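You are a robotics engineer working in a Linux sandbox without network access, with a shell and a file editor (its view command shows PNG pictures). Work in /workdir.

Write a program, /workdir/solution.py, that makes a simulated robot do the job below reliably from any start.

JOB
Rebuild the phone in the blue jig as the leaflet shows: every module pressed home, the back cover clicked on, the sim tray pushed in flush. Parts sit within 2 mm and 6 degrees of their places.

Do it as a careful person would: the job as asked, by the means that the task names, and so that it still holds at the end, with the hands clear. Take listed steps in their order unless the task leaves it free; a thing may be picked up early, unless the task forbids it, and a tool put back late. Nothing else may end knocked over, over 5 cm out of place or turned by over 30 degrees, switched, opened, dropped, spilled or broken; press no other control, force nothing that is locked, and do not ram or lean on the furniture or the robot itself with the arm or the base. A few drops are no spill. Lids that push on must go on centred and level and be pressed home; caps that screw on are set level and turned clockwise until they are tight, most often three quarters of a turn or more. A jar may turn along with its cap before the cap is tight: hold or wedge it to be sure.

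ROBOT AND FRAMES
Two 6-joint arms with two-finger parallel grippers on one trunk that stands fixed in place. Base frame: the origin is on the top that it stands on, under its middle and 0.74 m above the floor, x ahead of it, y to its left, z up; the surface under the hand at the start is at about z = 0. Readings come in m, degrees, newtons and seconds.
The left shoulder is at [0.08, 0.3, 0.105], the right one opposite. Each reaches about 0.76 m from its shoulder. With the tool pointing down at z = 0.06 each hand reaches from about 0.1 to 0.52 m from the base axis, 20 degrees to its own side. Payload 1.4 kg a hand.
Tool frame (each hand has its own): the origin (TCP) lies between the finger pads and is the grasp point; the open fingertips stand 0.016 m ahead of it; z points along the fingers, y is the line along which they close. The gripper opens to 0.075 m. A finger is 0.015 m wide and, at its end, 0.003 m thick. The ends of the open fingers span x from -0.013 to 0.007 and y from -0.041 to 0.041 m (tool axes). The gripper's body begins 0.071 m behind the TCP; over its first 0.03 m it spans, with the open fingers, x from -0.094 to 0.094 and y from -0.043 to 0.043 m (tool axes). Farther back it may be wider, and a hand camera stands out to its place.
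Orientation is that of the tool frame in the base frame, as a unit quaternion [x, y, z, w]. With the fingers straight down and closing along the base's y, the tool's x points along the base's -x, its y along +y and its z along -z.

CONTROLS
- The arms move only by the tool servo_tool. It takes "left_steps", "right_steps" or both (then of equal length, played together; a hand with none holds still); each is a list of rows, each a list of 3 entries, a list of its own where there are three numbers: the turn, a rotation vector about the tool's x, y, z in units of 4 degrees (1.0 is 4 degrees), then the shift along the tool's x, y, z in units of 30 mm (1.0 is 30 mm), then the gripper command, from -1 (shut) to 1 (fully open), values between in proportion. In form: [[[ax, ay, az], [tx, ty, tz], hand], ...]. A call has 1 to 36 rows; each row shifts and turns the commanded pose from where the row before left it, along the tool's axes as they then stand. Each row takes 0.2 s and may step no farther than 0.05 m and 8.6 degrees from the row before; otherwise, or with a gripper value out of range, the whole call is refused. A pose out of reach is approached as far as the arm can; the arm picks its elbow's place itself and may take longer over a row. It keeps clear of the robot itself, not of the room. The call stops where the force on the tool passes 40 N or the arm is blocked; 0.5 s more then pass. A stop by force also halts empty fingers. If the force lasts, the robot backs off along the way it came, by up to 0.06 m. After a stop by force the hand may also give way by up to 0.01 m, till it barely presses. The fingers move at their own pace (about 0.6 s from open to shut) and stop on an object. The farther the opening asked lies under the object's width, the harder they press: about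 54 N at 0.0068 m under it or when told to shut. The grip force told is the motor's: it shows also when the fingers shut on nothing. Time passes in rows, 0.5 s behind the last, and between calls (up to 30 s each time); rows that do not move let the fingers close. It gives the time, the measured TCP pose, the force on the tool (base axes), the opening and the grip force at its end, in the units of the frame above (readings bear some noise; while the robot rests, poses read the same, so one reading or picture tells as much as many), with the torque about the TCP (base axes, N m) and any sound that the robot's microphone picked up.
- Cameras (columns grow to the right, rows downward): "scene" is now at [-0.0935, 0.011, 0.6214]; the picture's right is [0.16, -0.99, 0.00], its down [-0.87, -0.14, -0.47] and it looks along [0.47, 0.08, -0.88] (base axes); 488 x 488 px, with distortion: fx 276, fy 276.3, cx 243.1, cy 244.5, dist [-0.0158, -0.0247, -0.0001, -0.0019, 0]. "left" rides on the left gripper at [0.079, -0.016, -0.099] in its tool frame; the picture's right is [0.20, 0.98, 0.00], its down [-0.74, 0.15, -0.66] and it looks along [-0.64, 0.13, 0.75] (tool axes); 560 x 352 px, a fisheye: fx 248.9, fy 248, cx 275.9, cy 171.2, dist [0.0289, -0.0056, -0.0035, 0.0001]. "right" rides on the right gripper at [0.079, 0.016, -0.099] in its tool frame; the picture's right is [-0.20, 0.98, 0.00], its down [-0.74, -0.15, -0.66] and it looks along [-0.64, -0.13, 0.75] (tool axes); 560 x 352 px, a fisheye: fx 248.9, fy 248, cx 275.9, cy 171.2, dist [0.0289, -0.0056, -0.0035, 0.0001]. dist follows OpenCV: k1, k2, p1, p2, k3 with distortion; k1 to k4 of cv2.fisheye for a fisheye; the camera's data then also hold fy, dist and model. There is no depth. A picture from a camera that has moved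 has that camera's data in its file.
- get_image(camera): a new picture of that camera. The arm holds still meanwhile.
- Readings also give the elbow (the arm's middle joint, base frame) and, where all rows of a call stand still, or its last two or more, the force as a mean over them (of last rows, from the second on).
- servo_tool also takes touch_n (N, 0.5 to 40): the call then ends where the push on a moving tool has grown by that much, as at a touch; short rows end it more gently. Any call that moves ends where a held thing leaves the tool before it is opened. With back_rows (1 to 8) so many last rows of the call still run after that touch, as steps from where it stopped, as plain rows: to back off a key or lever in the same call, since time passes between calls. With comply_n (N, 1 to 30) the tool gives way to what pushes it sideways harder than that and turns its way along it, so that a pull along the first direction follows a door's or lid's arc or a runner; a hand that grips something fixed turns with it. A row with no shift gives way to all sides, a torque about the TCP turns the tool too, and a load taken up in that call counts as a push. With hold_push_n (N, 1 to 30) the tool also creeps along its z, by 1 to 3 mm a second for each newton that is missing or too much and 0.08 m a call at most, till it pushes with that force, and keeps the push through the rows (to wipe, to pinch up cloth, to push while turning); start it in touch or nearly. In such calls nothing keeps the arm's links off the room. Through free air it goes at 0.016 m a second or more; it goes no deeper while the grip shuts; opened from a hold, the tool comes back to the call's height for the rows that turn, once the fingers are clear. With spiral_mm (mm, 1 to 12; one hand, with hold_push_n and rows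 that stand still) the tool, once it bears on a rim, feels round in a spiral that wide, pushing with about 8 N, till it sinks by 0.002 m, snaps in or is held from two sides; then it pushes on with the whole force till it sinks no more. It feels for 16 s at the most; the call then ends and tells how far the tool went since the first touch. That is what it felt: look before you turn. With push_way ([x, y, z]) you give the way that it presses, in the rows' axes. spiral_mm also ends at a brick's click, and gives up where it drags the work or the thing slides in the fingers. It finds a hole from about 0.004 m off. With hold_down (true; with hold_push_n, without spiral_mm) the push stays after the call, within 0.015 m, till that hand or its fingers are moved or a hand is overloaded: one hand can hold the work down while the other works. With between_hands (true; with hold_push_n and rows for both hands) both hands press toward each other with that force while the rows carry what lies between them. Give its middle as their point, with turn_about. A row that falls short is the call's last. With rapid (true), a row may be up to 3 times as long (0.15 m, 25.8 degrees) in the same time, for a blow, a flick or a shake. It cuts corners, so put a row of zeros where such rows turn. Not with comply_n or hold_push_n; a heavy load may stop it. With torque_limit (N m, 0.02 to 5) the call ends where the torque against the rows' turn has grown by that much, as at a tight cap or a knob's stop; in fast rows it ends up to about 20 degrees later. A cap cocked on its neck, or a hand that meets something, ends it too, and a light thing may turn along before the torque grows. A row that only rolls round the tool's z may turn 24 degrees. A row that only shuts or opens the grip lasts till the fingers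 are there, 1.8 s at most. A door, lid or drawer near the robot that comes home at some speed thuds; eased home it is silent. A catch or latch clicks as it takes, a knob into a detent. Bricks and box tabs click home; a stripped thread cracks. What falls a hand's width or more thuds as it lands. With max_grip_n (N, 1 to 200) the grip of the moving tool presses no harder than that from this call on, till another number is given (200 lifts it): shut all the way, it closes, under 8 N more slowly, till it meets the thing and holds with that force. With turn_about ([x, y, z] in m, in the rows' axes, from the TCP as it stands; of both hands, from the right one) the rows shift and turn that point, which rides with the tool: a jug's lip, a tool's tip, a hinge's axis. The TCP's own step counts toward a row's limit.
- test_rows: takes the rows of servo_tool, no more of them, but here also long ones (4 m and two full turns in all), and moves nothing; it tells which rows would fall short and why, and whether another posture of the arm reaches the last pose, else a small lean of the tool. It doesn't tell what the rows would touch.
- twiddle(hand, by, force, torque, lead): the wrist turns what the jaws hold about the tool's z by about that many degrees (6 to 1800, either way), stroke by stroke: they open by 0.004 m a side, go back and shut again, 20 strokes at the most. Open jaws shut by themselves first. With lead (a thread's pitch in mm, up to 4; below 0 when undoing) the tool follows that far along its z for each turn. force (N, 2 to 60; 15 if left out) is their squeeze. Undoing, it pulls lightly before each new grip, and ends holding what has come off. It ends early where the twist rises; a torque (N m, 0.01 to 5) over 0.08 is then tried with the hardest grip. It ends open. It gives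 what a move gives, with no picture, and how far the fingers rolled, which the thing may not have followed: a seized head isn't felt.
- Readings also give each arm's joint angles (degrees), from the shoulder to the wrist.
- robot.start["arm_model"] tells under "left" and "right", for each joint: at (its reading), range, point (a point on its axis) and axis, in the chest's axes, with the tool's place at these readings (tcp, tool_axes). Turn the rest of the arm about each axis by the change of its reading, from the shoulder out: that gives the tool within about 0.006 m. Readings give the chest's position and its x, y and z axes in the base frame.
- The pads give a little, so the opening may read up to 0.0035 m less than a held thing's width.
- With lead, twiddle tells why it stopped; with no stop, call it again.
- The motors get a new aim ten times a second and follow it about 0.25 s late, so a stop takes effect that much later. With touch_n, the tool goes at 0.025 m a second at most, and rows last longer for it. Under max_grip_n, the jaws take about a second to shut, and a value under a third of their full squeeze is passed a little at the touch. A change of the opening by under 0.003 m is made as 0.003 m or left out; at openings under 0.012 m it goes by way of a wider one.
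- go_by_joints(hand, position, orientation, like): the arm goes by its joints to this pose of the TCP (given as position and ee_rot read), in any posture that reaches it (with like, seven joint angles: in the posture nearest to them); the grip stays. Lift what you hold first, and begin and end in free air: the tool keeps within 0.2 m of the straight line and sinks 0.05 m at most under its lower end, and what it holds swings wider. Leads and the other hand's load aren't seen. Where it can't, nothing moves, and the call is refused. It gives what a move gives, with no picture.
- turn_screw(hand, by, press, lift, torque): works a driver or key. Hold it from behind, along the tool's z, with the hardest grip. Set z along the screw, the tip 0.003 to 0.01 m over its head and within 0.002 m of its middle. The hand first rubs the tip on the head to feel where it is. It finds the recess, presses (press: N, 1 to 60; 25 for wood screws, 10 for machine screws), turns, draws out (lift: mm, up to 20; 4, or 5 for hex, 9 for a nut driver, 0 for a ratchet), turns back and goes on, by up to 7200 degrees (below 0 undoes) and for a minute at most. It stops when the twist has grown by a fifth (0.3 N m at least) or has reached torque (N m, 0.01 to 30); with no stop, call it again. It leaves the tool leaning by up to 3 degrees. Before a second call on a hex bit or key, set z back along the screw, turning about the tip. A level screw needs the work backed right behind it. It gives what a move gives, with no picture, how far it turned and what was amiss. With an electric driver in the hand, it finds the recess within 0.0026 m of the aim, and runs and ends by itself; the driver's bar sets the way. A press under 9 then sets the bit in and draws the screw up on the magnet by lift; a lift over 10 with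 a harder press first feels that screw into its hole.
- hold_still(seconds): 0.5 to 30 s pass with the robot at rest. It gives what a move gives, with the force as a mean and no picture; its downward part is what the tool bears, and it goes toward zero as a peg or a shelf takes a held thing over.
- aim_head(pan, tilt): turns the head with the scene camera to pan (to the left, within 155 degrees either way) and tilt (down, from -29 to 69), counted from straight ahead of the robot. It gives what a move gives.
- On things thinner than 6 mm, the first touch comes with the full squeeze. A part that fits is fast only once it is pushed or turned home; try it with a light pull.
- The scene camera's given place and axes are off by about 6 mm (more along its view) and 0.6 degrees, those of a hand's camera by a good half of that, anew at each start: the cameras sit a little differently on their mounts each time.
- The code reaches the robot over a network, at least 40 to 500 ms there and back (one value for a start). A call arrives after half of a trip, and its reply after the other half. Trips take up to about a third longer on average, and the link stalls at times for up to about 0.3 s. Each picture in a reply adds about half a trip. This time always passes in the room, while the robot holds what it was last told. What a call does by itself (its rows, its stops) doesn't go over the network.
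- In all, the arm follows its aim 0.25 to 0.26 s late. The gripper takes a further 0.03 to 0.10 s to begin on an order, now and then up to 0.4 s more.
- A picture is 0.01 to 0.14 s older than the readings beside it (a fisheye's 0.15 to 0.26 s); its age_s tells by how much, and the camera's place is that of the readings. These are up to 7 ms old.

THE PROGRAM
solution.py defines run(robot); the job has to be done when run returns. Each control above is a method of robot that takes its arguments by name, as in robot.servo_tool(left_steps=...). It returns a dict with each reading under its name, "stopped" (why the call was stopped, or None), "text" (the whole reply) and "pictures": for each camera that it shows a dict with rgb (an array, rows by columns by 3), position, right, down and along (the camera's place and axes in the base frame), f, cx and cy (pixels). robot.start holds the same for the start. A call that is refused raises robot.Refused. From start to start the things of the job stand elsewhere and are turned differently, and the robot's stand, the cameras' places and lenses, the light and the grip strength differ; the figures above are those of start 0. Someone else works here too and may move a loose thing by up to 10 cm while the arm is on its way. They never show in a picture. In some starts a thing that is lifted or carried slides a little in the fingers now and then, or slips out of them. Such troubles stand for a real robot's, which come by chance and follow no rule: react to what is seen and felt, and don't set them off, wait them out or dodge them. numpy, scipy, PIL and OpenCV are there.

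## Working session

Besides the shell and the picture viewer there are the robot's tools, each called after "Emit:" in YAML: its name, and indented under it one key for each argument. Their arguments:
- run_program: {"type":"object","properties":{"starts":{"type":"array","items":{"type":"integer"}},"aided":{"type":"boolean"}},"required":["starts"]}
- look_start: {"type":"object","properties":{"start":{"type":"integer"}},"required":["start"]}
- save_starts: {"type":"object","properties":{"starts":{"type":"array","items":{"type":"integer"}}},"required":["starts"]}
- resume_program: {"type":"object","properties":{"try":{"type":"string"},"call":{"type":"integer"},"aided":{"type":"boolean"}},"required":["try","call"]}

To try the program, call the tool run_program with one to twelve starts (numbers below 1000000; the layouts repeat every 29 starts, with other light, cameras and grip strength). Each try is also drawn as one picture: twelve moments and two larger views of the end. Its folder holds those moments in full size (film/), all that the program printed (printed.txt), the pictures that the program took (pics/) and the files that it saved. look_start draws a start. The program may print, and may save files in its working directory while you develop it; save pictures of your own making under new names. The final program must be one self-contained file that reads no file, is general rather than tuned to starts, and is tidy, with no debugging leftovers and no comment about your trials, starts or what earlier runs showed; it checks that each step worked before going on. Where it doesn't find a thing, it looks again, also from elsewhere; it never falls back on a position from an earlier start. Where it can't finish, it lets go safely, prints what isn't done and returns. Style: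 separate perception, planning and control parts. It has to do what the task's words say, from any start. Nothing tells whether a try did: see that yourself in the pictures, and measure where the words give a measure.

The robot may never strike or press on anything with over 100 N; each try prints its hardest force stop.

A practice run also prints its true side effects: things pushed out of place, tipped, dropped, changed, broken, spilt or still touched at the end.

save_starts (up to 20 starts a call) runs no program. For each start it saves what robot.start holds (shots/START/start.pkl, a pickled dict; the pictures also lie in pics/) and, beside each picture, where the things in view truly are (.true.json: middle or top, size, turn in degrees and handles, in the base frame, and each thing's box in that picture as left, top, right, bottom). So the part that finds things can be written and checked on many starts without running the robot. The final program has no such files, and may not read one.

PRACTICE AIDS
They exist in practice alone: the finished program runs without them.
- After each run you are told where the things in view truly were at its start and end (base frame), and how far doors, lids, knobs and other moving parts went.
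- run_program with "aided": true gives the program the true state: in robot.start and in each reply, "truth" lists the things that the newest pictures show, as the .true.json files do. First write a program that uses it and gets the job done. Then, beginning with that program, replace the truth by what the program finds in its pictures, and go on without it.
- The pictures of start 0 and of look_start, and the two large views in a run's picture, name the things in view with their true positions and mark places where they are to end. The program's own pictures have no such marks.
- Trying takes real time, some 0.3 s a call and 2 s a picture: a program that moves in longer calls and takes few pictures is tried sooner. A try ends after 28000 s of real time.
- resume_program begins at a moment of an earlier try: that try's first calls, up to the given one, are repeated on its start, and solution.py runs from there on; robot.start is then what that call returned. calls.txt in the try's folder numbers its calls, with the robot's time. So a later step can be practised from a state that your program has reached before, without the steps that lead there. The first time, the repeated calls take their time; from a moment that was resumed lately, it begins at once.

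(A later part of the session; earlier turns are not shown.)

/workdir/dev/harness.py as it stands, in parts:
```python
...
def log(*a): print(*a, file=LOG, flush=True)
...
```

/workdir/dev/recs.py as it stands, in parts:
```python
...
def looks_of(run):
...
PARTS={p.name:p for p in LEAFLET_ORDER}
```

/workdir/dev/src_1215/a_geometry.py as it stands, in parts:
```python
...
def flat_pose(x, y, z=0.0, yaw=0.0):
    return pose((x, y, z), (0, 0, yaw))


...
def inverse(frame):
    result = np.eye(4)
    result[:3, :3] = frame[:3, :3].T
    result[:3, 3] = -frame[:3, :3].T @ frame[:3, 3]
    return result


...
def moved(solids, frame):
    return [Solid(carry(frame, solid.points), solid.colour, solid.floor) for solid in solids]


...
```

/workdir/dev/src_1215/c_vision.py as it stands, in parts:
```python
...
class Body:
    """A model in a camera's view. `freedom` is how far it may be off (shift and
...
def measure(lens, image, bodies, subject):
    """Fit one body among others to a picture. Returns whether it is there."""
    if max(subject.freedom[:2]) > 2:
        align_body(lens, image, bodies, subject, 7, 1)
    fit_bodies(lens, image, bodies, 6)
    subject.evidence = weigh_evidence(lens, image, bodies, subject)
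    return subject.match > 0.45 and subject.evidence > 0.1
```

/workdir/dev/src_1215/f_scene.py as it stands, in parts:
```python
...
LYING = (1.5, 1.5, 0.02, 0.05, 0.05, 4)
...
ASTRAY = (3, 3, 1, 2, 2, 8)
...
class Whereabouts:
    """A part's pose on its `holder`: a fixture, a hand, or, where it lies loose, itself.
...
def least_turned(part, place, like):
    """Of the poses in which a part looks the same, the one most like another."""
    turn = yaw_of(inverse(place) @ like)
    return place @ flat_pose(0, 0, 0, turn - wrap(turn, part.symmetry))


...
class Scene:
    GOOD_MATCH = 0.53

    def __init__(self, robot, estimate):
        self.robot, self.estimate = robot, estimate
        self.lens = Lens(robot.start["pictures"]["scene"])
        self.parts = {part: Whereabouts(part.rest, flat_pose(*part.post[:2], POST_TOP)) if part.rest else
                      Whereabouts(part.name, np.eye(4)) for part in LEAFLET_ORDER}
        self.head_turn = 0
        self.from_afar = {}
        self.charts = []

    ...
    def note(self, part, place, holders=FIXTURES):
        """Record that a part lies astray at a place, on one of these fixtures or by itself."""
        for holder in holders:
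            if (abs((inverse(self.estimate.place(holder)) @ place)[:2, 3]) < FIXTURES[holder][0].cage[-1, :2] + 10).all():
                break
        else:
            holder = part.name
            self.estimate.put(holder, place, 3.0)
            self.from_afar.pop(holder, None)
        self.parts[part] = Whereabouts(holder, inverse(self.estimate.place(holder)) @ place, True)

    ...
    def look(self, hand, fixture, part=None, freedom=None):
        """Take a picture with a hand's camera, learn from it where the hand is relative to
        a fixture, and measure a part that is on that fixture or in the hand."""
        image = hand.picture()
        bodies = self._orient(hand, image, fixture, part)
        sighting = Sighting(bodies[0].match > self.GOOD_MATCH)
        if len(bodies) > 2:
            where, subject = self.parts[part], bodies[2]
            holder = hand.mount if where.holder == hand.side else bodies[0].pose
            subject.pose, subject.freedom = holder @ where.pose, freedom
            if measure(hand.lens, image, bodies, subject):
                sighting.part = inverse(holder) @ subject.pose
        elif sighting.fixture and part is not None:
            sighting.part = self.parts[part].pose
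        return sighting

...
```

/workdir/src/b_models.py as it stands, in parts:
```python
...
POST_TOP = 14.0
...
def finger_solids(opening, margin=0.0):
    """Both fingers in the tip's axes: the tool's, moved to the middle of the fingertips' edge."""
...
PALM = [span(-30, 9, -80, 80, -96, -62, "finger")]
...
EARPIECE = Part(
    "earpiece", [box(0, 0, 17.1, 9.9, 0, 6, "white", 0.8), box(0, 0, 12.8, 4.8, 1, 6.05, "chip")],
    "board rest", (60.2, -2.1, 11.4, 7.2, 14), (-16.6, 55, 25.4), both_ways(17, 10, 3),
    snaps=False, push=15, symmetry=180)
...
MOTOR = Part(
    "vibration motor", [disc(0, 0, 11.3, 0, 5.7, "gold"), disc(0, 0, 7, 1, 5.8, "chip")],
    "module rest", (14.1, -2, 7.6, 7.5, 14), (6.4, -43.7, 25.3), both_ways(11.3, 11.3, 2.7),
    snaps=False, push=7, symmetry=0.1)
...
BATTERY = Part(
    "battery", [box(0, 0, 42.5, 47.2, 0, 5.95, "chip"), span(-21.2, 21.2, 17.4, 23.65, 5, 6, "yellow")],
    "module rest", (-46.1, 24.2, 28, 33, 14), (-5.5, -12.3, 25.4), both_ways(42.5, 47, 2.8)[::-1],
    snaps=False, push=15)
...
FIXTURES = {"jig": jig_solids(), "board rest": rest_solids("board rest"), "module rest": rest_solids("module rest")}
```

```bash
cd /workdir && grep -B12 -A40 "^TROUBLE back" runs/039_start126/log.txt | grep -v "^afar\|^   #\|survey\|^drift" | cut -c1-200 | head -24; echo; grep -B22 -A40 "^TROUBLE shield" runs/039_start132/log.txt | grep -v "^afar\|^   #\|survey\|^drift" | cut -c1-200 | head -30; echo;  awk '/fit_in battery/{f=1} /fit_in link/{f=0} f' runs/039_start131/log.txt | grep "^==\|^TROUB\|^NOTE\|^TURN\|^confirm" | cut -c1-150 | head -40
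```

```text
HOME battery 3 [ 0.5  -0.2  -0.28] (array([313.,   7.,  28.]), 0.0, 0, array([25., 31.]))
== @673 fit_in back cover wall 1335
== @673 fetch back cover wall 1335
== @673 choose back cover  wall 1335
== @675 pick back cover left yaw -90 pitch -5 cost 22.8 wall 1338
L146 bac m0.26 s1.7 jump [0. 0. 0.] tip [  1.6 -25.8  52.8] TRUE [424.  -8.   4.] 177 tilt 0
L147 bac m0.27 s1.7 jump [0. 0. 0.] tip [  1.6 -25.8  52.8] TRUE [424.  -8.   4.] 177 tilt 0
TROUBLE back cover the back cover is not where it was
== @678 recover back cover wall 1345
== @680 find back cover  wall 1351
search [(np.float64(1.98), array([427., -18.,   4.]), 0, 180), (np.float64(1.98), array([427., -18.,   4.]), 0, 180), (np.float64(1.95), array([429.,   1.,   4.]), 0, 180), (np.float64(1.95), array([4
== @683 confirm back cover  wall 1363
confirm [(np.float64(2.19), array([429., -17.,   4.]), 176, 0), (np.float64(1.56), array([429., -17.,   4.]), 0, 180), (np.float64(1.56), array([429., -17.,   4.]), 0, 180), (np.float64(1.56), array([
NOTE back cover back cover [429. -17.   4.] 176 tilt 0 TRUE (array([424.,  -8.,   4.]), 177.0, 0, array([0., 8.]))
== @686 fetch back cover wall 1382
== @686 choose back cover  wall 1382
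== @688 pick back cover left yaw -90 pitch 0 cost 18.2 wall 1390
L151 bac m0.93 s3.3 jump [-0.2  0.1 -0.8] tip [  3.9 -24.8  49.6] TRUE [424.  -8.   4.] 177 tilt 0
L152 bac m0.96 s3.7 jump [ 0.7  0.5 -0.4] tip [ -0.  -24.8  10.6] TRUE [424.  -8.   4.] 177 tilt 0
L153 bac m0.96 s2.4 jump [0.1 0.2 0.2] tip [ -0.3 -24.9   3.2] TRUE [424.  -8.   4.] 177 tilt 0

after [-0.19 -1.3   0.88] ['snap'] 0.5813702762775961
RESULT radio shield (array([283., 107.,  31.]), 1.0, 0, array([29., 32.])) (array([268.,  70.,  26.]), 0.0, 0, array([22., 30.]))
== @156 fit_in shield plate wall 390
== @156 fetch shield plate wall 390
== @156 choose shield plate  wall 390
== @162 pick shield plate left yaw -90 pitch 0 cost 10.0 wall 394
L34 boa m0.91 s1.4 jump [ 0.1  0.5 -0.6] tip [-54.2 -27.5  51.9] | m0.95 e0.69 px1232 rel [-0.3 -0.1  0.  -0.   0.   0.1] TRUE [178. 273.  15.] -11 tilt 0
L35 boa m0.89 s1.4 jump [ 0.3 -0.1 -0.2] tip [-54.9 -28.4  22.6] | m0.74 e0.09 px1458 rel [-0.2 -0.2 -0.   0.   0.  -0.2] TRUE [178. 273.  15.] -11 tilt 0
TROUBLE shield plate the shield plate is not where it was
== @166 recover shield plate wall 404
== @169 find shield plate  wall 415
search [(np.float64(1.98), array([194., 267.,  16.]), 169, 0), (np.float64(1.47), array([194., 267.,  18.]), 0, 180), (np.float64(0.69), array([ 99., 229.,   2.]), 0, 180), (np.float64(0.67), array([ 
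== @172 confirm shield plate  wall 437
confirm [(np.float64(1.99), array([194., 267.,  16.]), 169, 0), (np.float64(1.99), array([194., 267.,  16.]), 169, 0), (np.float64(1.39), array([194., 267.,  18.]), 0, 180), (np.float64(1.38), array([
NOTE shield plate board rest [194. 267.  16.] 169 tilt 0 TRUE (array([178., 273.,  15.]), -11.0, 0, array([14., 17.]))
== @175 fetch shield plate wall 455
== @175 choose shield plate  wall 455
== @184 stop_over shield plate  wall 491
== @184 choose shield plate  wall 496

== @334 fit_in battery wall 789
== @334 fetch battery wall 789
== @334 choose battery  wall 789
== @335 pick battery right yaw 90 pitch 0 cost 0.3 wall 790
== @346 lay_in battery wall 810
TROUBLE battery the right hand did not get through: stopped in row 5 (right hand): the held thing left the tool; the commanded pose is now the measure
== @348 recover battery wall 814
NOTE battery battery [305. -52.   3.] 0 tilt 0 TRUE (array([ 294., -118.,   21.]), 0.0, 31, array([ 6., 36.]))
== @352 survey wall 819
== @354 find battery  wall 825
== @361 confirm battery  wall 870
confirm [(np.float64(1.3), array([ 293., -117.,   22.]), 0, 26), (np.float64(1.01), array([ 293., -119.,   28.]), 0, 14), (np.float64(1.01), array([ 2
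NOTE battery jig [ 293. -117.   22.] 0 tilt 26 TRUE (array([ 294., -118.,   21.]), 0.0, 31, array([ 6., 36.]))
== @364 fetch battery wall 884
== @364 turn_over battery  wall 884
TURN right 2 [  -0.     -2.21   -1.51  112.69 -112.69   26.27] 6.574999999999999 tip [200.   -70.     3.81] [ 0.42  0.   -0.91] tilt 1.246230533349984
== @365 pick battery right yaw 90 pitch -26 cost 0.9 wall 889
== @374 set_down battery  wall 912
NOTE battery battery [197. -70.   8.] 90 tilt 1 TRUE (array([199., -71.,   7.]), 89.0, 2, array([ 3., 11.]))
== @379 find battery  wall 926
== @384 confirm battery  wall 950
confirm [(np.float64(1.54), array([199., -70.,   3.]), 91, 0), (np.float64(1.54), array([199., -70.,   3.]), 91, 0), (np.float64(1.25), array([206., -
confirm [(np.float64(1.52), array([199., -70.,   3.]), 91, 0), (np.float64(1.52), array([199., -70.,   3.]), 91, 0), (np.float64(1.52), array([199., -
NOTE battery battery [199. -70.   3.] 91 tilt 0 TRUE (array([200., -71.,   3.]), 90.0, 0, array([0., 6.]))
== @391 choose battery  wall 987
== @392 pick battery right yaw 90 pitch 0 cost 3.1 wall 992
== @413 lay_in battery wall 1028
TROUBLE battery the right hand did not get through: stopped in row 12 (right hand): the held thing left the tool; the commanded pose is now the measur
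== @415 recover battery wall 1034
NOTE battery battery [305. -45.   3.] 0 tilt 0 TRUE (array([261., -60.,   7.]), -8.0, 9, array([ 0., 14.]))
== @419 survey wall 1039
== @421 find battery  wall 1049
== @424 confirm battery  wall 1071
confirm [(np.float64(1.52), array([260., -58.,   7.]), -7, 9), (np.float64(1.51), array([260., -58.,   7.]), -7, 9), (np.float64(1.15), array([262., -
confirm [(np.float64(1.51), array([260., -58.,   7.]), -7, 9), (np.float64(1.51), array([260., -58.,   7.]), -7, 9), (np.float64(1.51), array([260., -
NOTE battery battery [260. -58.   7.] -7 tilt 9 TRUE (array([261., -60.,   7.]), -8.0, 9, array([ 0., 14.]))
== @431 fetch battery wall 1113
== @431 choose battery  wall 1113
== @432 pick battery right yaw 0 pitch 0 cost 10.3 wall 1119
== @442 lay_in battery wall 1137
```

```bash
cd /workdir && python - <<'E'
import cv2,numpy as np
a=cv2.imread('runs/039_start126/L146.png'); b=cv2.imread('runs/039_start132/L035.png'); print(a.shape,b.shape)
w=1100
im=np.vstack([cv2.resize(x,(w,int(x.shape[0]*w/x.shape[1]))) for x in (a,b)]); cv2.imwrite('pics/a.png',im)
E
grep "^afar" runs/039_start126/log.txt | head -24 | tr '\n' ';'
```

```text
(386, 684, 3) (276, 618, 3)
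afar 0.59 0.88 [322.  -1.];afar 0.59 0.79 [323.  -2.];afar 0.39 0.4 [368. -52.];afar 0.62 0.85 [337. 167.];afar 0.34 0.61 [264. 248.];afar 0.5 0.8 [ 275. -206.];afar 0.67 0.87 [429. -32.];afar 0.58 0.87 [429. -32.];afar 0.49 0.77 [431. -10.];afar 0.51 0.87 [322.  -2.];afar 0.5 0.72 [323.  -2.];afar 0.38 0.37 [369. -52.];afar 0.55 0.84 [336. 167.];afar 0.36 0.62 [336. 167.];afar 0.49 0.78 [ 275. -206.];afar 0.68 0.88 [429. -32.];afar 0.58 0.87 [429. -32.];afar 0.5 0.77 [431. -10.];afar 0.42 0.87 [322.  -2.];afar 0.38 0.59 [323.  -2.];afar 0.34 0.35 [370. -52.];afar 0.61 0.86 [336. 167.];afar 0.57 0.7 [336. 166.];afar 0.3 0.5 [362. 160.];
```

View /workdir/pics/a.png

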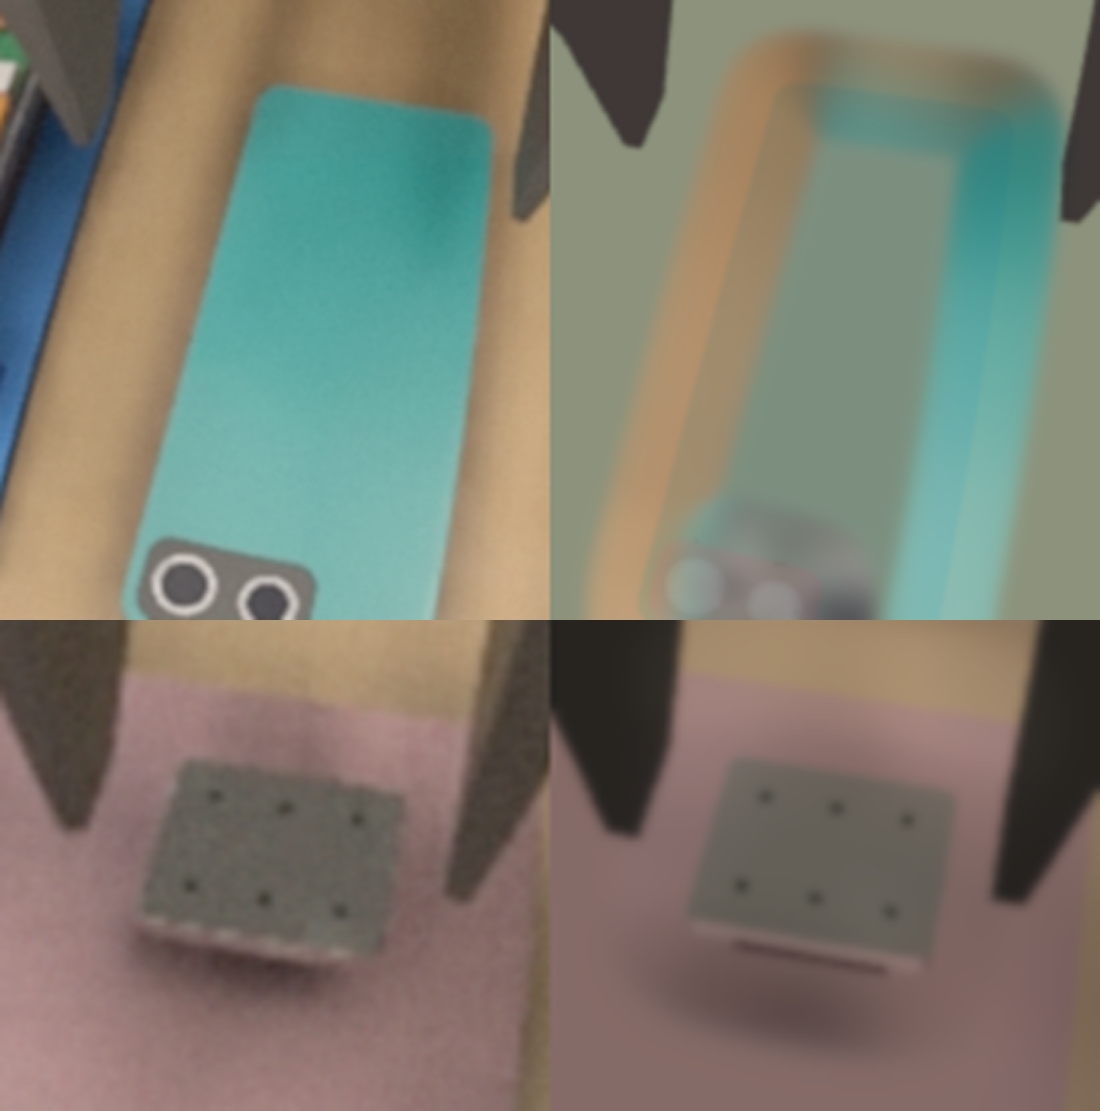

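```bash
cd /workdir && cat > dev/t84.py <<'E'
import glob,re,sys,collections,numpy as np
rows=[]
for f in sorted(sum([glob.glob('runs/%s*/log.txt'%a) for a in sys.argv[1:]],[])):
    step=part=None
    for l in open(f):
        m=re.match(r'== @\d+ (\w+) ([a-z ]*?) *(left|right|wall)',l)
        if m and m.group(1) in('pick','lay_in','lies_home','insert'): step,part=m.group(1,2)
        m=re.match(r'L(\d+) (\w+) m(\S+) .*\| m(\S+) e(\S+) px(\d+) rel (\[.*?\]) TRUE (.*)',l)
        if m and step in('pick','lies_home'): rows.append((float(m.group(5)),float(m.group(4)),f[5:17],m.group(1),step,m.group(2),part,m.group(7),m.group(8)))
print(len(rows))
for r in sorted(rows):
    if r[0]<0.17 and r[1]>0.45 and (r[5]!='jig' or r[4]=='lies_home'): print(*r[:7],re.sub(' +',' ',r[7])[:30],re.sub(' +',' ',r[8]))
E
python dev/t84.py 031 033 035 036 039 | cut -c1-150 | tail -50
```

```text
1787
-0.26 0.8 039_start135 90 lies_home jig vibration motor [ 1.4 0.2 0.3 -0.7 -0.6 -0.5] [226. -23. 30.] 90 tilt 90
-0.24 0.66 039_start135 89 lies_home jig vibration motor [ 1.4 0.8 1.1 -2.1 -1. 4.9] [226. -23. 30.] 90 tilt 90
-0.15 0.71 039_start135 87 lies_home jig vibration motor [ 1.5 -0. 0.4 -0.6 0.9 11.3] [226. -23. 30.] 90 tilt 90
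-0.09 0.68 039_start135 88 lies_home jig vibration motor [ 1.3 -0.1 1.1 0.6 0.2 2. ] [226. -23. 30.] 90 tilt 90
-0.07 0.65 039_start135 86 lies_home jig vibration motor [ 0.4 -0.4 -1.5 -0.6 -2.1 2.8] [226. -23. 30.] 90 tilt 90
-0.06 0.89 039_start133 103 lies_home jig battery [ 0.4 0.7 -0.8 2.5 -3.8 0.1] [263. 108. 28.] 0 tilt 0
0.0 0.86 039_start133 121 lies_home jig battery [ 0.6 0.9 0.7 3.4 -0.5 0.3] [263. 108. 28.] 0 tilt 0
0.03 0.5 031_start58/ 38 pick boa shield plate [-1.6 -3.9 -0. 0. -0. -2.4] [217. 210. 13.] 0 tilt 29
0.04 0.91 039_start127 124 lies_home jig battery [ 0.3 0.6 -0.4 2.2 2.2 -0.2] [312. 108. 28.] 0 tilt 0
0.06 0.57 031_start58/ 49 pick boa shield plate [ -3.1 -9.7 4.2 14.7 12.3 176. [217. 210. 13.] 0 tilt 29
0.06 0.92 039_start127 103 lies_home jig battery [-0.1 0.1 -2.2 0.3 3.3 -0.3] [312. 108. 28.] 0 tilt 0
0.06 0.94 039_start133 81 lies_home jig vibration motor [-0. -0.6 -0.2 -0.6 0.9 2. ] [274. 76. 28.] 1 tilt 0
0.07 0.92 039_start133 84 lies_home jig vibration motor [ 0.1 -0.6 -0.2 -1.2 -0.5 4.5] [274. 76. 28.] 1 tilt 0
0.07 0.94 039_start131 87 lies_home jig vibration motor [ 0.1 0.1 -0.5 -1. 0.8 0.6] [324. -73. 28.] 0 tilt 0
0.08 0.86 039_start133 99 lies_home jig battery [-0.2 0.4 -1.8 1.7 0.2 0.4] [263. 108. 28.] 0 tilt 0
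0.08 0.96 039_start124 118 lies_home jig vibration motor [-0.2 0.1 -0.3 -0.7 1.4 3.3] [324. -24. 28.] 0 tilt 0
0.09 0.74 039_start132 35 pick boa shield plate [-0.2 -0.2 -0. 0. 0. -0.2] [178. 273. 15.] -11 tilt 0
0.09 0.79 039_start127 106 lies_home jig battery [-0.9 0.4 -0.7 1.4 -1. -0.1] [312. 108. 28.] 0 tilt 0
0.1 0.93 039_start130 85 lies_home jig vibration motor [-0.4 0.5 -0.9 0.2 0. 8.6] [ 324. -123. 28.] 0 tilt 0
0.11 0.47 031_start58/ 37 pick boa shield plate [-1.6 -2.1 -0. 0. -0. 0.1] [217. 210. 13.] 0 tilt 29
0.11 0.95 039_start131 88 lies_home jig vibration motor [-0.1 0.2 -0.4 -0.9 0.4 0.8] [324. -73. 28.] 0 tilt 0
0.11 0.96 039_start131 138 lies_home jig vibration motor [-0.1 0.1 -0.4 -0.4 1. 3.1] [324. -73. 28.] 0 tilt 0
0.12 0.92 039_start127 127 lies_home jig battery [ 0.1 0.4 -1.3 1.8 -2.6 0.2] [312. 108. 28.] 0 tilt 0
0.12 0.95 039_start133 82 lies_home jig vibration motor [ 0.2 -0.5 -1.2 -0.9 1.3 -0.7] [274. 76. 28.] 1 tilt 0
0.12 0.96 039_start127 121 lies_home jig vibration motor [-0.1 -0.2 -0.6 0.7 0.5 0.4] [324. 77. 28.] 0 tilt 0
0.13 0.94 039_start124 86 lies_home jig vibration motor [-0. -0.1 -0.6 -1.1 1.8 1.7] [324. -24. 28.] 0 tilt 0
0.13 0.94 039_start127 87 lies_home jig vibration motor [-0.2 -0.2 -1. 0.2 1.5 -4.5] [324. 76. 28.] 0 tilt 0
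0.13 0.95 039_start128 88 lies_home jig vibration motor [-0.1 -0.3 -0.9 -0.6 1. 6.7] [324. -24. 28.] 1 tilt 0
0.14 0.89 039_start133 83 lies_home jig vibration motor [ 0.1 -0.5 -0.2 -0.3 -0.1 9.9] [274. 76. 28.] 1 tilt 0
0.14 0.93 039_start134 118 lies_home jig battery [ 0.8 -0.1 -0.6 4. 2.1 0.2] [313. 7. 28.] 0 tilt 0
0.14 0.94 039_start134 102 lies_home jig battery [ 0.7 0.1 -1. 4.4 -0.8 -0.6] [313. 7. 28.] 0 tilt 0
0.15 0.88 039_start131 141 lies_home jig battery [-0.7 0.3 -0.2 1.8 3.9 0.2] [312. -42. 28.] 0 tilt 0
0.15 0.9 039_start135 141 lies_home jig battery [-0.1 -0.4 -2.4 0.7 2.6 -0.3] [212. 8. 28.] 0 tilt 0
0.15 0.93 039_start130 87 lies_home jig vibration motor [-0.2 0.4 -1. 0.7 1.1 2.5] [ 324. -123. 28.] 0 tilt 0
0.15 0.95 039_start133 118 lies_home jig vibration motor [-0.1 -0.5 -0.2 0.5 0.4 -2.9] [274. 76. 28.] 1 tilt 0
0.16 0.94 039_start124 88 lies_home jig vibration motor [-0.2 -0. -0.2 -1.2 1.3 -2.2] [324. -24. 28.] 0 tilt 0
0.16 0.97 039_start124 120 lies_home jig vibration motor [-0.2 -0.1 -0.5 -0.8 1.4 -8.6] [324. -24. 28.] 0 tilt 0
```

```bash
cd /workdir && cat dev/recs.py | head -40; cat dev/core.py | head -20; sed -n 1,30p dev/t79.py
```

```text
from core import *
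import pickle
def looks_of(run):
    d=pickle.load(open('/workdir/runs/%s/rec.pkl'%run,'rb')); lenses={s:Lens(d['start']['pictures'][s]) for s in ('left','right')}
    pics=[(k['camera'],r) for n,k,r in d['rec'] if n=='get_image']
    first=min(d['looks']) if d['looks'] else 0
    if 'first_pic' in d: first=d['first_pic']+1
    out={}
    for n,l in d['looks'].items():
        cam,r=pics[n-first]; assert cam==l['side']
        out[n]=dict(l,lens=lenses[cam],img=r['pictures'][cam]['rgb'].astype(np.float32),reply=r,run=run,n=n)
    return out
PARTS={p.name:p for p in LEAFLET_ORDER}
import sys,os,glob,time
sys.path.insert(0,'/workdir/dev')
from view import *
import numpy as np
np.set_printoptions(suppress=True,linewidth=200,precision=2)
for f in sorted(glob.glob('/workdir/src/*.py')): exec(compile(open(f).read(),f,'exec'))
def campose(pic):
    T=np.eye(4); R=np.c_[pic['right'],pic['down'],pic['along']]
    T[:3,:3]=Rotation.from_matrix(R).as_matrix(); T[:3,3]=np.array(pic['position'])*1000
    return T
def ortho(lens,img,T,xr,yr,z,k=8):
    # T: cam<-body ; picture with +X up and +Y left
    X,Y=np.meshgrid(np.arange(xr[1],xr[0],-1/k),np.arange(yr[1],yr[0],-1/k),indexing='ij')
    uv=lens.project(carry(T,np.stack([X,Y,np.full_like(X,z)],-1))).astype(np.float32)
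    return cv2.remap(img,uv[...,0],uv[...,1],cv2.INTER_CUBIC)
def grid(im,xr,yr,k,step=10,alpha=0.35):
    im=np.ascontiguousarray(np.clip(im,0,255).astype(np.uint8)); o=im.copy()
    for x in range(int(np.ceil(xr[0]/step))*step,int(xr[1])+1,step):
        r=int(round((xr[1]-x)*k)); cv2.line(o,(0,r),(im.shape[1],r),(255,255,0),1); cv2.putText(im,str(x),(2,r-2),0,0.45,(255,0,0),1)
    for y in range(int(np.ceil(yr[0]/step))*step,int(yr[1])+1,step):
from t75 import *
part=next(p for p in LEAFLET_ORDER if sys.argv[2] in p.name)
def ray_of(l,fr):
    seat=l['anchor']@flat_pose(*part.seat); B=[Body(l['S'],l['anchor']),l['mask']]
    sub=Body(part.solids,seat,fr); ok=measure(l['lens'],l['img'],B+[sub],sub)
    eye=inverse(seat)[:3,3]; p=carry(inverse(seat)@sub.pose,(0,0,part.top))
    return p,(p-eye)/np.linalg.norm(p-eye),ok
def meet(rays):
    A=[np.eye(3)-np.outer(d,d) for p,d,_ in rays]
    return np.linalg.solve(sum(A),sum(a@p for a,(p,d,_) in zip(A,rays)))-(0,0,part.top)
for tag,tilt,ls in sets(sys.argv[1],part.name):
    if len(sys.argv)>3 and tilt==0 and hash(tag)%3: continue
    txt=''
    for fr in (ASTRAY,LANDED):
        R=[ray_of(l,fr) for l in ls]
        txt+=' '.join('%5.2f'%meet(R[:n])[2] for n in (2,3,4))+' xy%5.1f%5.1f ok%d| '%(*meet(R)[:2],sum(r[2] for r in R))
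    print('%-7s'%tag,'%2d'%tilt,txt,flush=True)
```

```bash
cd /workdir/dev && cat > t85.py <<'E'
"""match and evidence of parts that are NOT there: empty pockets and empty posts"""
from recs import *
import collections
out=collections.defaultdict(list)
for run in sys.argv[1:]:
    L=looks_of(run); count=collections.Counter()
    for n,l in sorted(L.items()):
        if l['fixture'] not in FIXTURES: continue
        where={PARTS[k]:Whereabouts(**v) for k,v in l['parts'].items()}
        S=FIXTURES[l['fixture']]+[s for p,w in where.items() if w.holder==l['fixture'] for s in moved(p.solids,w.pose)]
        mask=Body(finger_solids(l['opening'],0.3)+PALM,l['mount'],mask=True)
        tip=(inverse(l['anchor'])@l['mount'])[:3,3]
        for p,w in where.items():
            if w.holder==l['fixture'] or w.holder in('left','right') or l['part'] and where[PARTS[l['part']]].holder in('left','right'): continue
            if l['fixture']=='jig':
                if p not in(MOTOR,BATTERY,EARPIECE) or tip[2]<45: continue
                at,fr=flat_pose(*p.seat),ASTRAY
            elif p.rest==l['fixture']: at,fr=flat_pose(*p.post[:2],POST_TOP),LYING
            else: continue
            key=(l['fixture']=='jig',p.name)
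            if np.linalg.norm(tip[:2]-at[:2,3])>65 or count[key]>=3: continue
            count[key]+=1
            sub=Body(p.solids,l['anchor']@at,fr); measure(l['lens'],l['img'],[Body(S,l['anchor']),mask,sub],sub)
            out[key].append((round(sub.match,2),round(sub.evidence,2)))
for k,v in sorted(out.items()):
    v=np.array(v); print(k,len(v),'max match %.2f max evidence %.2f'%tuple(v.max(0)),'top sums',[tuple(x) for x in v[np.argsort(-v.sum(1))[:3]].tolist()])
E
(OMP_NUM_THREADS=1 python t85.py 039_start124 039_start125 039_start127 039_start128 039_start129 > /tmp/a.txt &  OMP_NUM_THREADS=1 python t85.py 039_start130 039_start131 039_start132 039_start133 039_start134 > /tmp/b.txt; wait); cat /tmp/a.txt /tmp/b.txt | sort
```

```text
(False, 'earpiece') 15 max match 0.62 max evidence -0.60 top sums [(0.49, -0.6), (0.56, -0.69), (0.55, -0.69)]
(False, 'earpiece') 15 max match 0.73 max evidence -0.58 top sums [(0.73, -0.58), (0.6, -0.64), (0.58, -0.65)]
(False, 'loudspeaker') 15 max match 0.74 max evidence -0.33 top sums [(0.73, -0.33), (0.74, -0.36), (0.74, -0.4)]
(False, 'loudspeaker') 15 max match 0.77 max evidence -0.27 top sums [(0.77, -0.37), (0.72, -0.36), (0.74, -0.39)]
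(False, 'main board') 15 max match 0.54 max evidence 0.02 top sums [(0.39, 0.02), (0.46, -0.07), (0.51, -0.69)]
(False, 'main board') 15 max match 0.56 max evidence -0.75 top sums [(0.53, -0.75), (0.54, -0.76), (0.56, -0.79)]
(False, 'port board') 15 max match 0.53 max evidence 0.01 top sums [(0.39, 0.01), (0.4, -0.09), (0.53, -0.31)]
(False, 'port board') 15 max match 0.55 max evidence -0.03 top sums [(0.42, -0.03), (0.5, -0.23), (0.4, -0.15)]
(False, 'radio shield') 15 max match 0.42 max evidence -0.57 top sums [(0.42, -0.59), (0.41, -0.6), (0.4, -0.61)]
(False, 'radio shield') 15 max match 0.45 max evidence -0.52 top sums [(0.38, -0.52), (0.41, -0.59), (0.45, -0.63)]
(False, 'shield plate') 15 max match 0.51 max evidence -0.38 top sums [(0.5, -0.45), (0.5, -0.47), (0.38, -0.38)]
(False, 'shield plate') 15 max match 0.52 max evidence -0.39 top sums [(0.51, -0.39), (0.52, -0.4), (0.5, -0.46)]
(False, 'small camera') 15 max match 0.67 max evidence -0.54 top sums [(0.67, -0.54), (0.67, -0.55), (0.63, -0.55)]
(False, 'small camera') 15 max match 0.72 max evidence -0.52 top sums [(0.71, -0.52), (0.72, -0.54), (0.61, -0.52)]
(False, 'vibration motor') 15 max match 0.73 max evidence -0.65 top sums [(0.71, -0.67), (0.72, -0.68), (0.7, -0.66)]
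(False, 'vibration motor') 15 max match 0.83 max evidence -0.65 top sums [(0.83, -0.65), (0.76, -0.7), (0.72, -0.7)]
(True, 'battery') 15 max match 0.89 max evidence -0.48 top sums [(0.83, -0.48), (0.89, -0.56), (0.89, -0.56)]
(True, 'battery') 15 max match 0.91 max evidence -0.50 top sums [(0.91, -0.57), (0.9, -0.6), (0.88, -0.62)]
(True, 'earpiece') 10 max match 0.91 max evidence -0.24 top sums [(0.91, -0.27), (0.7, -0.24), (0.77, -0.35)]
(True, 'earpiece') 2 max match 0.73 max evidence -0.39 top sums [(0.73, -0.39), (0.64, -0.42)]
(True, 'vibration motor') 5 max match 0.84 max evidence -0.64 top sums [(0.84, -0.64), (0.83, -0.68), (0.72, -0.68)]
(True, 'vibration motor') 5 max match 0.88 max evidence -0.50 top sums [(0.88, -0.5), (0.85, -0.53), (0.78, -0.59)]
```

```bash
cd /workdir && cat > dev/sub.py <<'E'
def sub(path, pairs):
    s=open(path).read()
    for a,b in pairs:
        assert s.count(a)==1,(path,a[:60],s.count(a))
        s=s.replace(a,b)
    open(path,'w').write(s)
E
PYTHONPATH=dev python - <<'E'
from sub import sub
sub('src/f_scene.py',[
('''            if measure(hand.lens, image, bodies, subject):
                sighting.part''','''            if measure(hand.lens, image, bodies, subject) or subject.match + subject.evidence > self.AS_EXPECTED:
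                sighting.part'''),
('''    GOOD_MATCH = 0.53
''','''    GOOD_MATCH = 0.53
    AS_EXPECTED = 0.73  # a part that gleams, or is as dark as its pocket, shows by its outline more than by its colours
'''),
('''        """Record that a part lies astray at a place, on one of these fixtures or by itself."""
''','''        """Record that a part lies astray at a place, on one of these fixtures or by itself."""
        place = least_turned(part, place, self.estimate.place("jig"))
'''),
])
E
sed -n 1,60p dev/exp15.py; sed -n 1,60p dev/t65.py
```

```text
def main(robot):
    # the whole job, with about half of the parts dropped once on their way
    job = Job(robot); instrument(job, robot); restored = restore(job, robot)
    rng = np.random.default_rng(int(abs(robot.start['left_position'][2]) * 1e5) + 1)
    to_drop = set() if RESUME else {p for p in LEAFLET_ORDER if rng.random() < DROP_RATE or p.name in ALWAYS}
    first = LEAFLET_ORDER.index(next(p for p in LEAFLET_ORDER if p.name.startswith(RESUME[2].replace('_', ' ')))) if len(RESUME) > 2 else 0
    last = LEAFLET_ORDER.index(next(p for p in LEAFLET_ORDER if p.name.startswith(RESUME[3].replace('_', ' ')))) if len(RESUME) > 3 else 12
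    travel = job.travel
    def faulty(hand, goal, opening=None):
        part = next((p for p in to_drop if job.scene.parts[p].holder == hand.side), None)
        if part is None: return travel(hand, goal, opening)
        to_drop.remove(part)
        hand.move(at_height(hand.tip, TRAVEL_HEIGHT), pace=10)
        if rng.random() < TUMBLE:
            spot = hand.tip; spot[:2, 3] += rng.random() * (goal[:2, 3] - spot[:2, 3]); spot = raised(spot, 30 + 70 * (part is BACK_COVER))
            for tip in [spot @ pose(turn=(0, a, 0)) for a in rng.permutation([-80, 80])]:
                if strain(job.scene, hand.side, [[tip]])[0] < np.inf and hand.can_reach(spot, tip):
                    hand.move(at_height(hand.tip, spot[2, 3]), spot, tip); hand.grip(job.grasp.width + 8); hand.move(spot)
                    log('DROP', part.name, 'tumbled', hand.tip[:3, 3]); raise Trouble('injected drop')
        cmds = hand._lead(hand._path([at_height(goal, TRAVEL_HEIGHT - 5)], 30))[:33]; k = int(rng.integers(1, len(cmds) + 1))
        rows = hand._rows((cmds + cmds[-1:] * 2)[:k + 2])
        for row in rows[hand.side + '_steps'][k:]: row[2] = min(1, 2 * (job.grasp.width + 8) / 75 - 1)
        reply = robot.servo_tool(**rows); hand._read(reply, hand.angles[0]); hand.slack = np.zeros(6); hand.asked_opening = hand.opening
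        log('DROP', part.name, k, len(cmds), hand.tip[:3, 3])
        raise Trouble('injected drop')
    job.travel = faulty
    restored or job.begin()
    for i, part in list(enumerate(LEAFLET_ORDER))[first:last + 1]:
        try:
            if len(RESUME) > 4 and i == first: job.recover(part)
            if part is BACK_COVER and (i > first or not RESUME): job.inspect(LEAFLET_ORDER[:i])
            job.fit_in(part)
            job.mend(LEAFLET_ORDER[:i + 1])
        except (Trouble, robot.Refused) as t:
            log('STOPPED', t); job.retire()
        log('RESULT', part.name, true_of(robot, part.name), true_of(robot, 'phone frame'))
    job.retire()
DROP_RATE = 0.4; ALWAYS = (); TUMBLE = 0.7
ATTEMPTS = 4
from core import *
import pickle
class FakeRobot:
    Refused=RuntimeError
    def __init__(s,start): s.start=start
def job_at(run,call=None):
    d=pickle.load(open(f'/workdir/runs/{run}/states.pkl','rb')); job=Job(FakeRobot(d['start'])); d=d['states'][call if call is not None else sorted(d['states'])[3]]
    job.estimate.state[:]=d['state']; job.estimate.covariance[:]=d['cov']; job.scene.from_afar=d['afar']; job.scene.charts=d.get('charts') or [d['room']]
    for k,h in d['hands'].items(): vars(job.hands[k]).update(h)
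    job.scene.parts.update({p:Whereabouts(**d['parts'][p.name]) for p in LEAFLET_ORDER})
    return job
if __name__=='__main__':
    rng=np.random.default_rng(0)
    for part in LEAFLET_ORDER:
        job=job_at(sys.argv[1]); S=job.scene
        for lie in part.lies[1:3]:
            seat=job.seat(part)
            while True:
                xy=seat[:2,3]+rng.normal(0,70,2); place=flat_pose(*xy,0,rng.random()*360)@lie
                if S.relief(part)(carry(place,part.skin)).max()==0 and xy[0]>150: break
            S.note(part,place); t=time.time(); L=list(islice(turnovers(S,part,[],seat[:3,3]),3))
            for g,tip in L[:1]:
                P=place@g.pose; rel=tip@inverse(g.pose)
                print(part.name[:10].ljust(10),'%3.0f'%tilt_of(lie),xy.round(),g.side,'pitch %.0f'%-np.degrees(np.arcsin(P[2,0])),'z %.1f'%P[2,3],'spare %.1f'%g.spare,'| tip',tip[:3,3].round(),'pitch %.0f roll %.0f'%tuple(-np.degrees(np.arcsin(tip[2,:2]))),'tilt %.0f fall %.0f'%(tilt_of(rel),carry(rel,part.skin)[:,2].min()),'%.1fs'%(time.time()-t))
            if not L: print(part.name,tilt_of(lie),xy,'NONE')
```

```bash
cd /workdir && ls && wc -l src/* && cat build.sh && ls dev | head -150 | tr '\n' ' '
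```

```text
build.sh
dev
pics
runs
shots
solution.py
src
start0
   146 src/a_geometry.py
   199 src/b_models.py
   369 src/c_vision.py
   157 src/d_search.py
   143 src/e_estimate.py
   372 src/f_scene.py
   215 src/g_plan.py
   160 src/h_control.py
   498 src/i_job.py
  2259 total
#!/bin/bash
# build.sh [experiment]  : with an argument appends the harness and dev/<experiment>.py; without, strips the dev lines
cd /workdir
if [ -n "$1" ]; then cat src/*.py dev/harness.py dev/$1.py > solution.py
else cat src/*.py | grep -vE '^ *log\(|# dev$' > solution.py; fi
python -m py_compile solution.py && rm -rf __pycache__
calib.py calls.py core.py cov.py ex0.py exp1.py exp10.py exp11.py exp12.py exp13.py exp14.py exp15.py exp16.py exp17.py exp18.py exp19.py exp2.py exp20.py exp21.py exp22.py exp3.py exp4.py exp5.py exp6.py exp7.py exp8.py exp9.py f.sh fin.py fing.py fv.pkl harness.py hist.py jigm.py joints.py jv.pkl jv17.pkl jv2.pkl jv3.pkl jv4.pkl jv5.pkl jv6.pkl kin.pkl kin.py known.pkl layouts.pkl mock.py o1.txt o2.txt parked.pkl parked.py partm.out partm.py pic.py recs.py res44.pkl res46.pkl resb44.pkl resb46.pkl resc44.pkl resc46.pkl rv.pkl rv2.pkl sheet.py shots.py show.sh src_0400 src_0600 src_0700 src_0800 src_1000 src_1100 src_1215 sub.py t1.py t10.py t11.py t12.py t13.py t14.py t15.py t16.py t17.py t18.py t2.py t20.py t21.py t22.py t23.py t24.py t25.py t26.py t27.py t28.py t29.py t3.py t30.py t31.py t32.py t33.py t34.py t35.py t36.py t37.py t38.py t39.py t4.py t40.py t41.py t42.py t43.py t44.py t45.py t46.py t47.py t48.py t49.py t5.py t50.py t51.py t52.py t53.py t54.py t55.py t56.py t57.py t58.py t59.py t6.py t60.py t61.py t62.py t63.py t64.py t65.py t7.py t70.py t71.py t72.py t73.py t74.py t75.py t76.py t77.py t78.py t79.py t8.py t80.py t81.py t82.py 
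```

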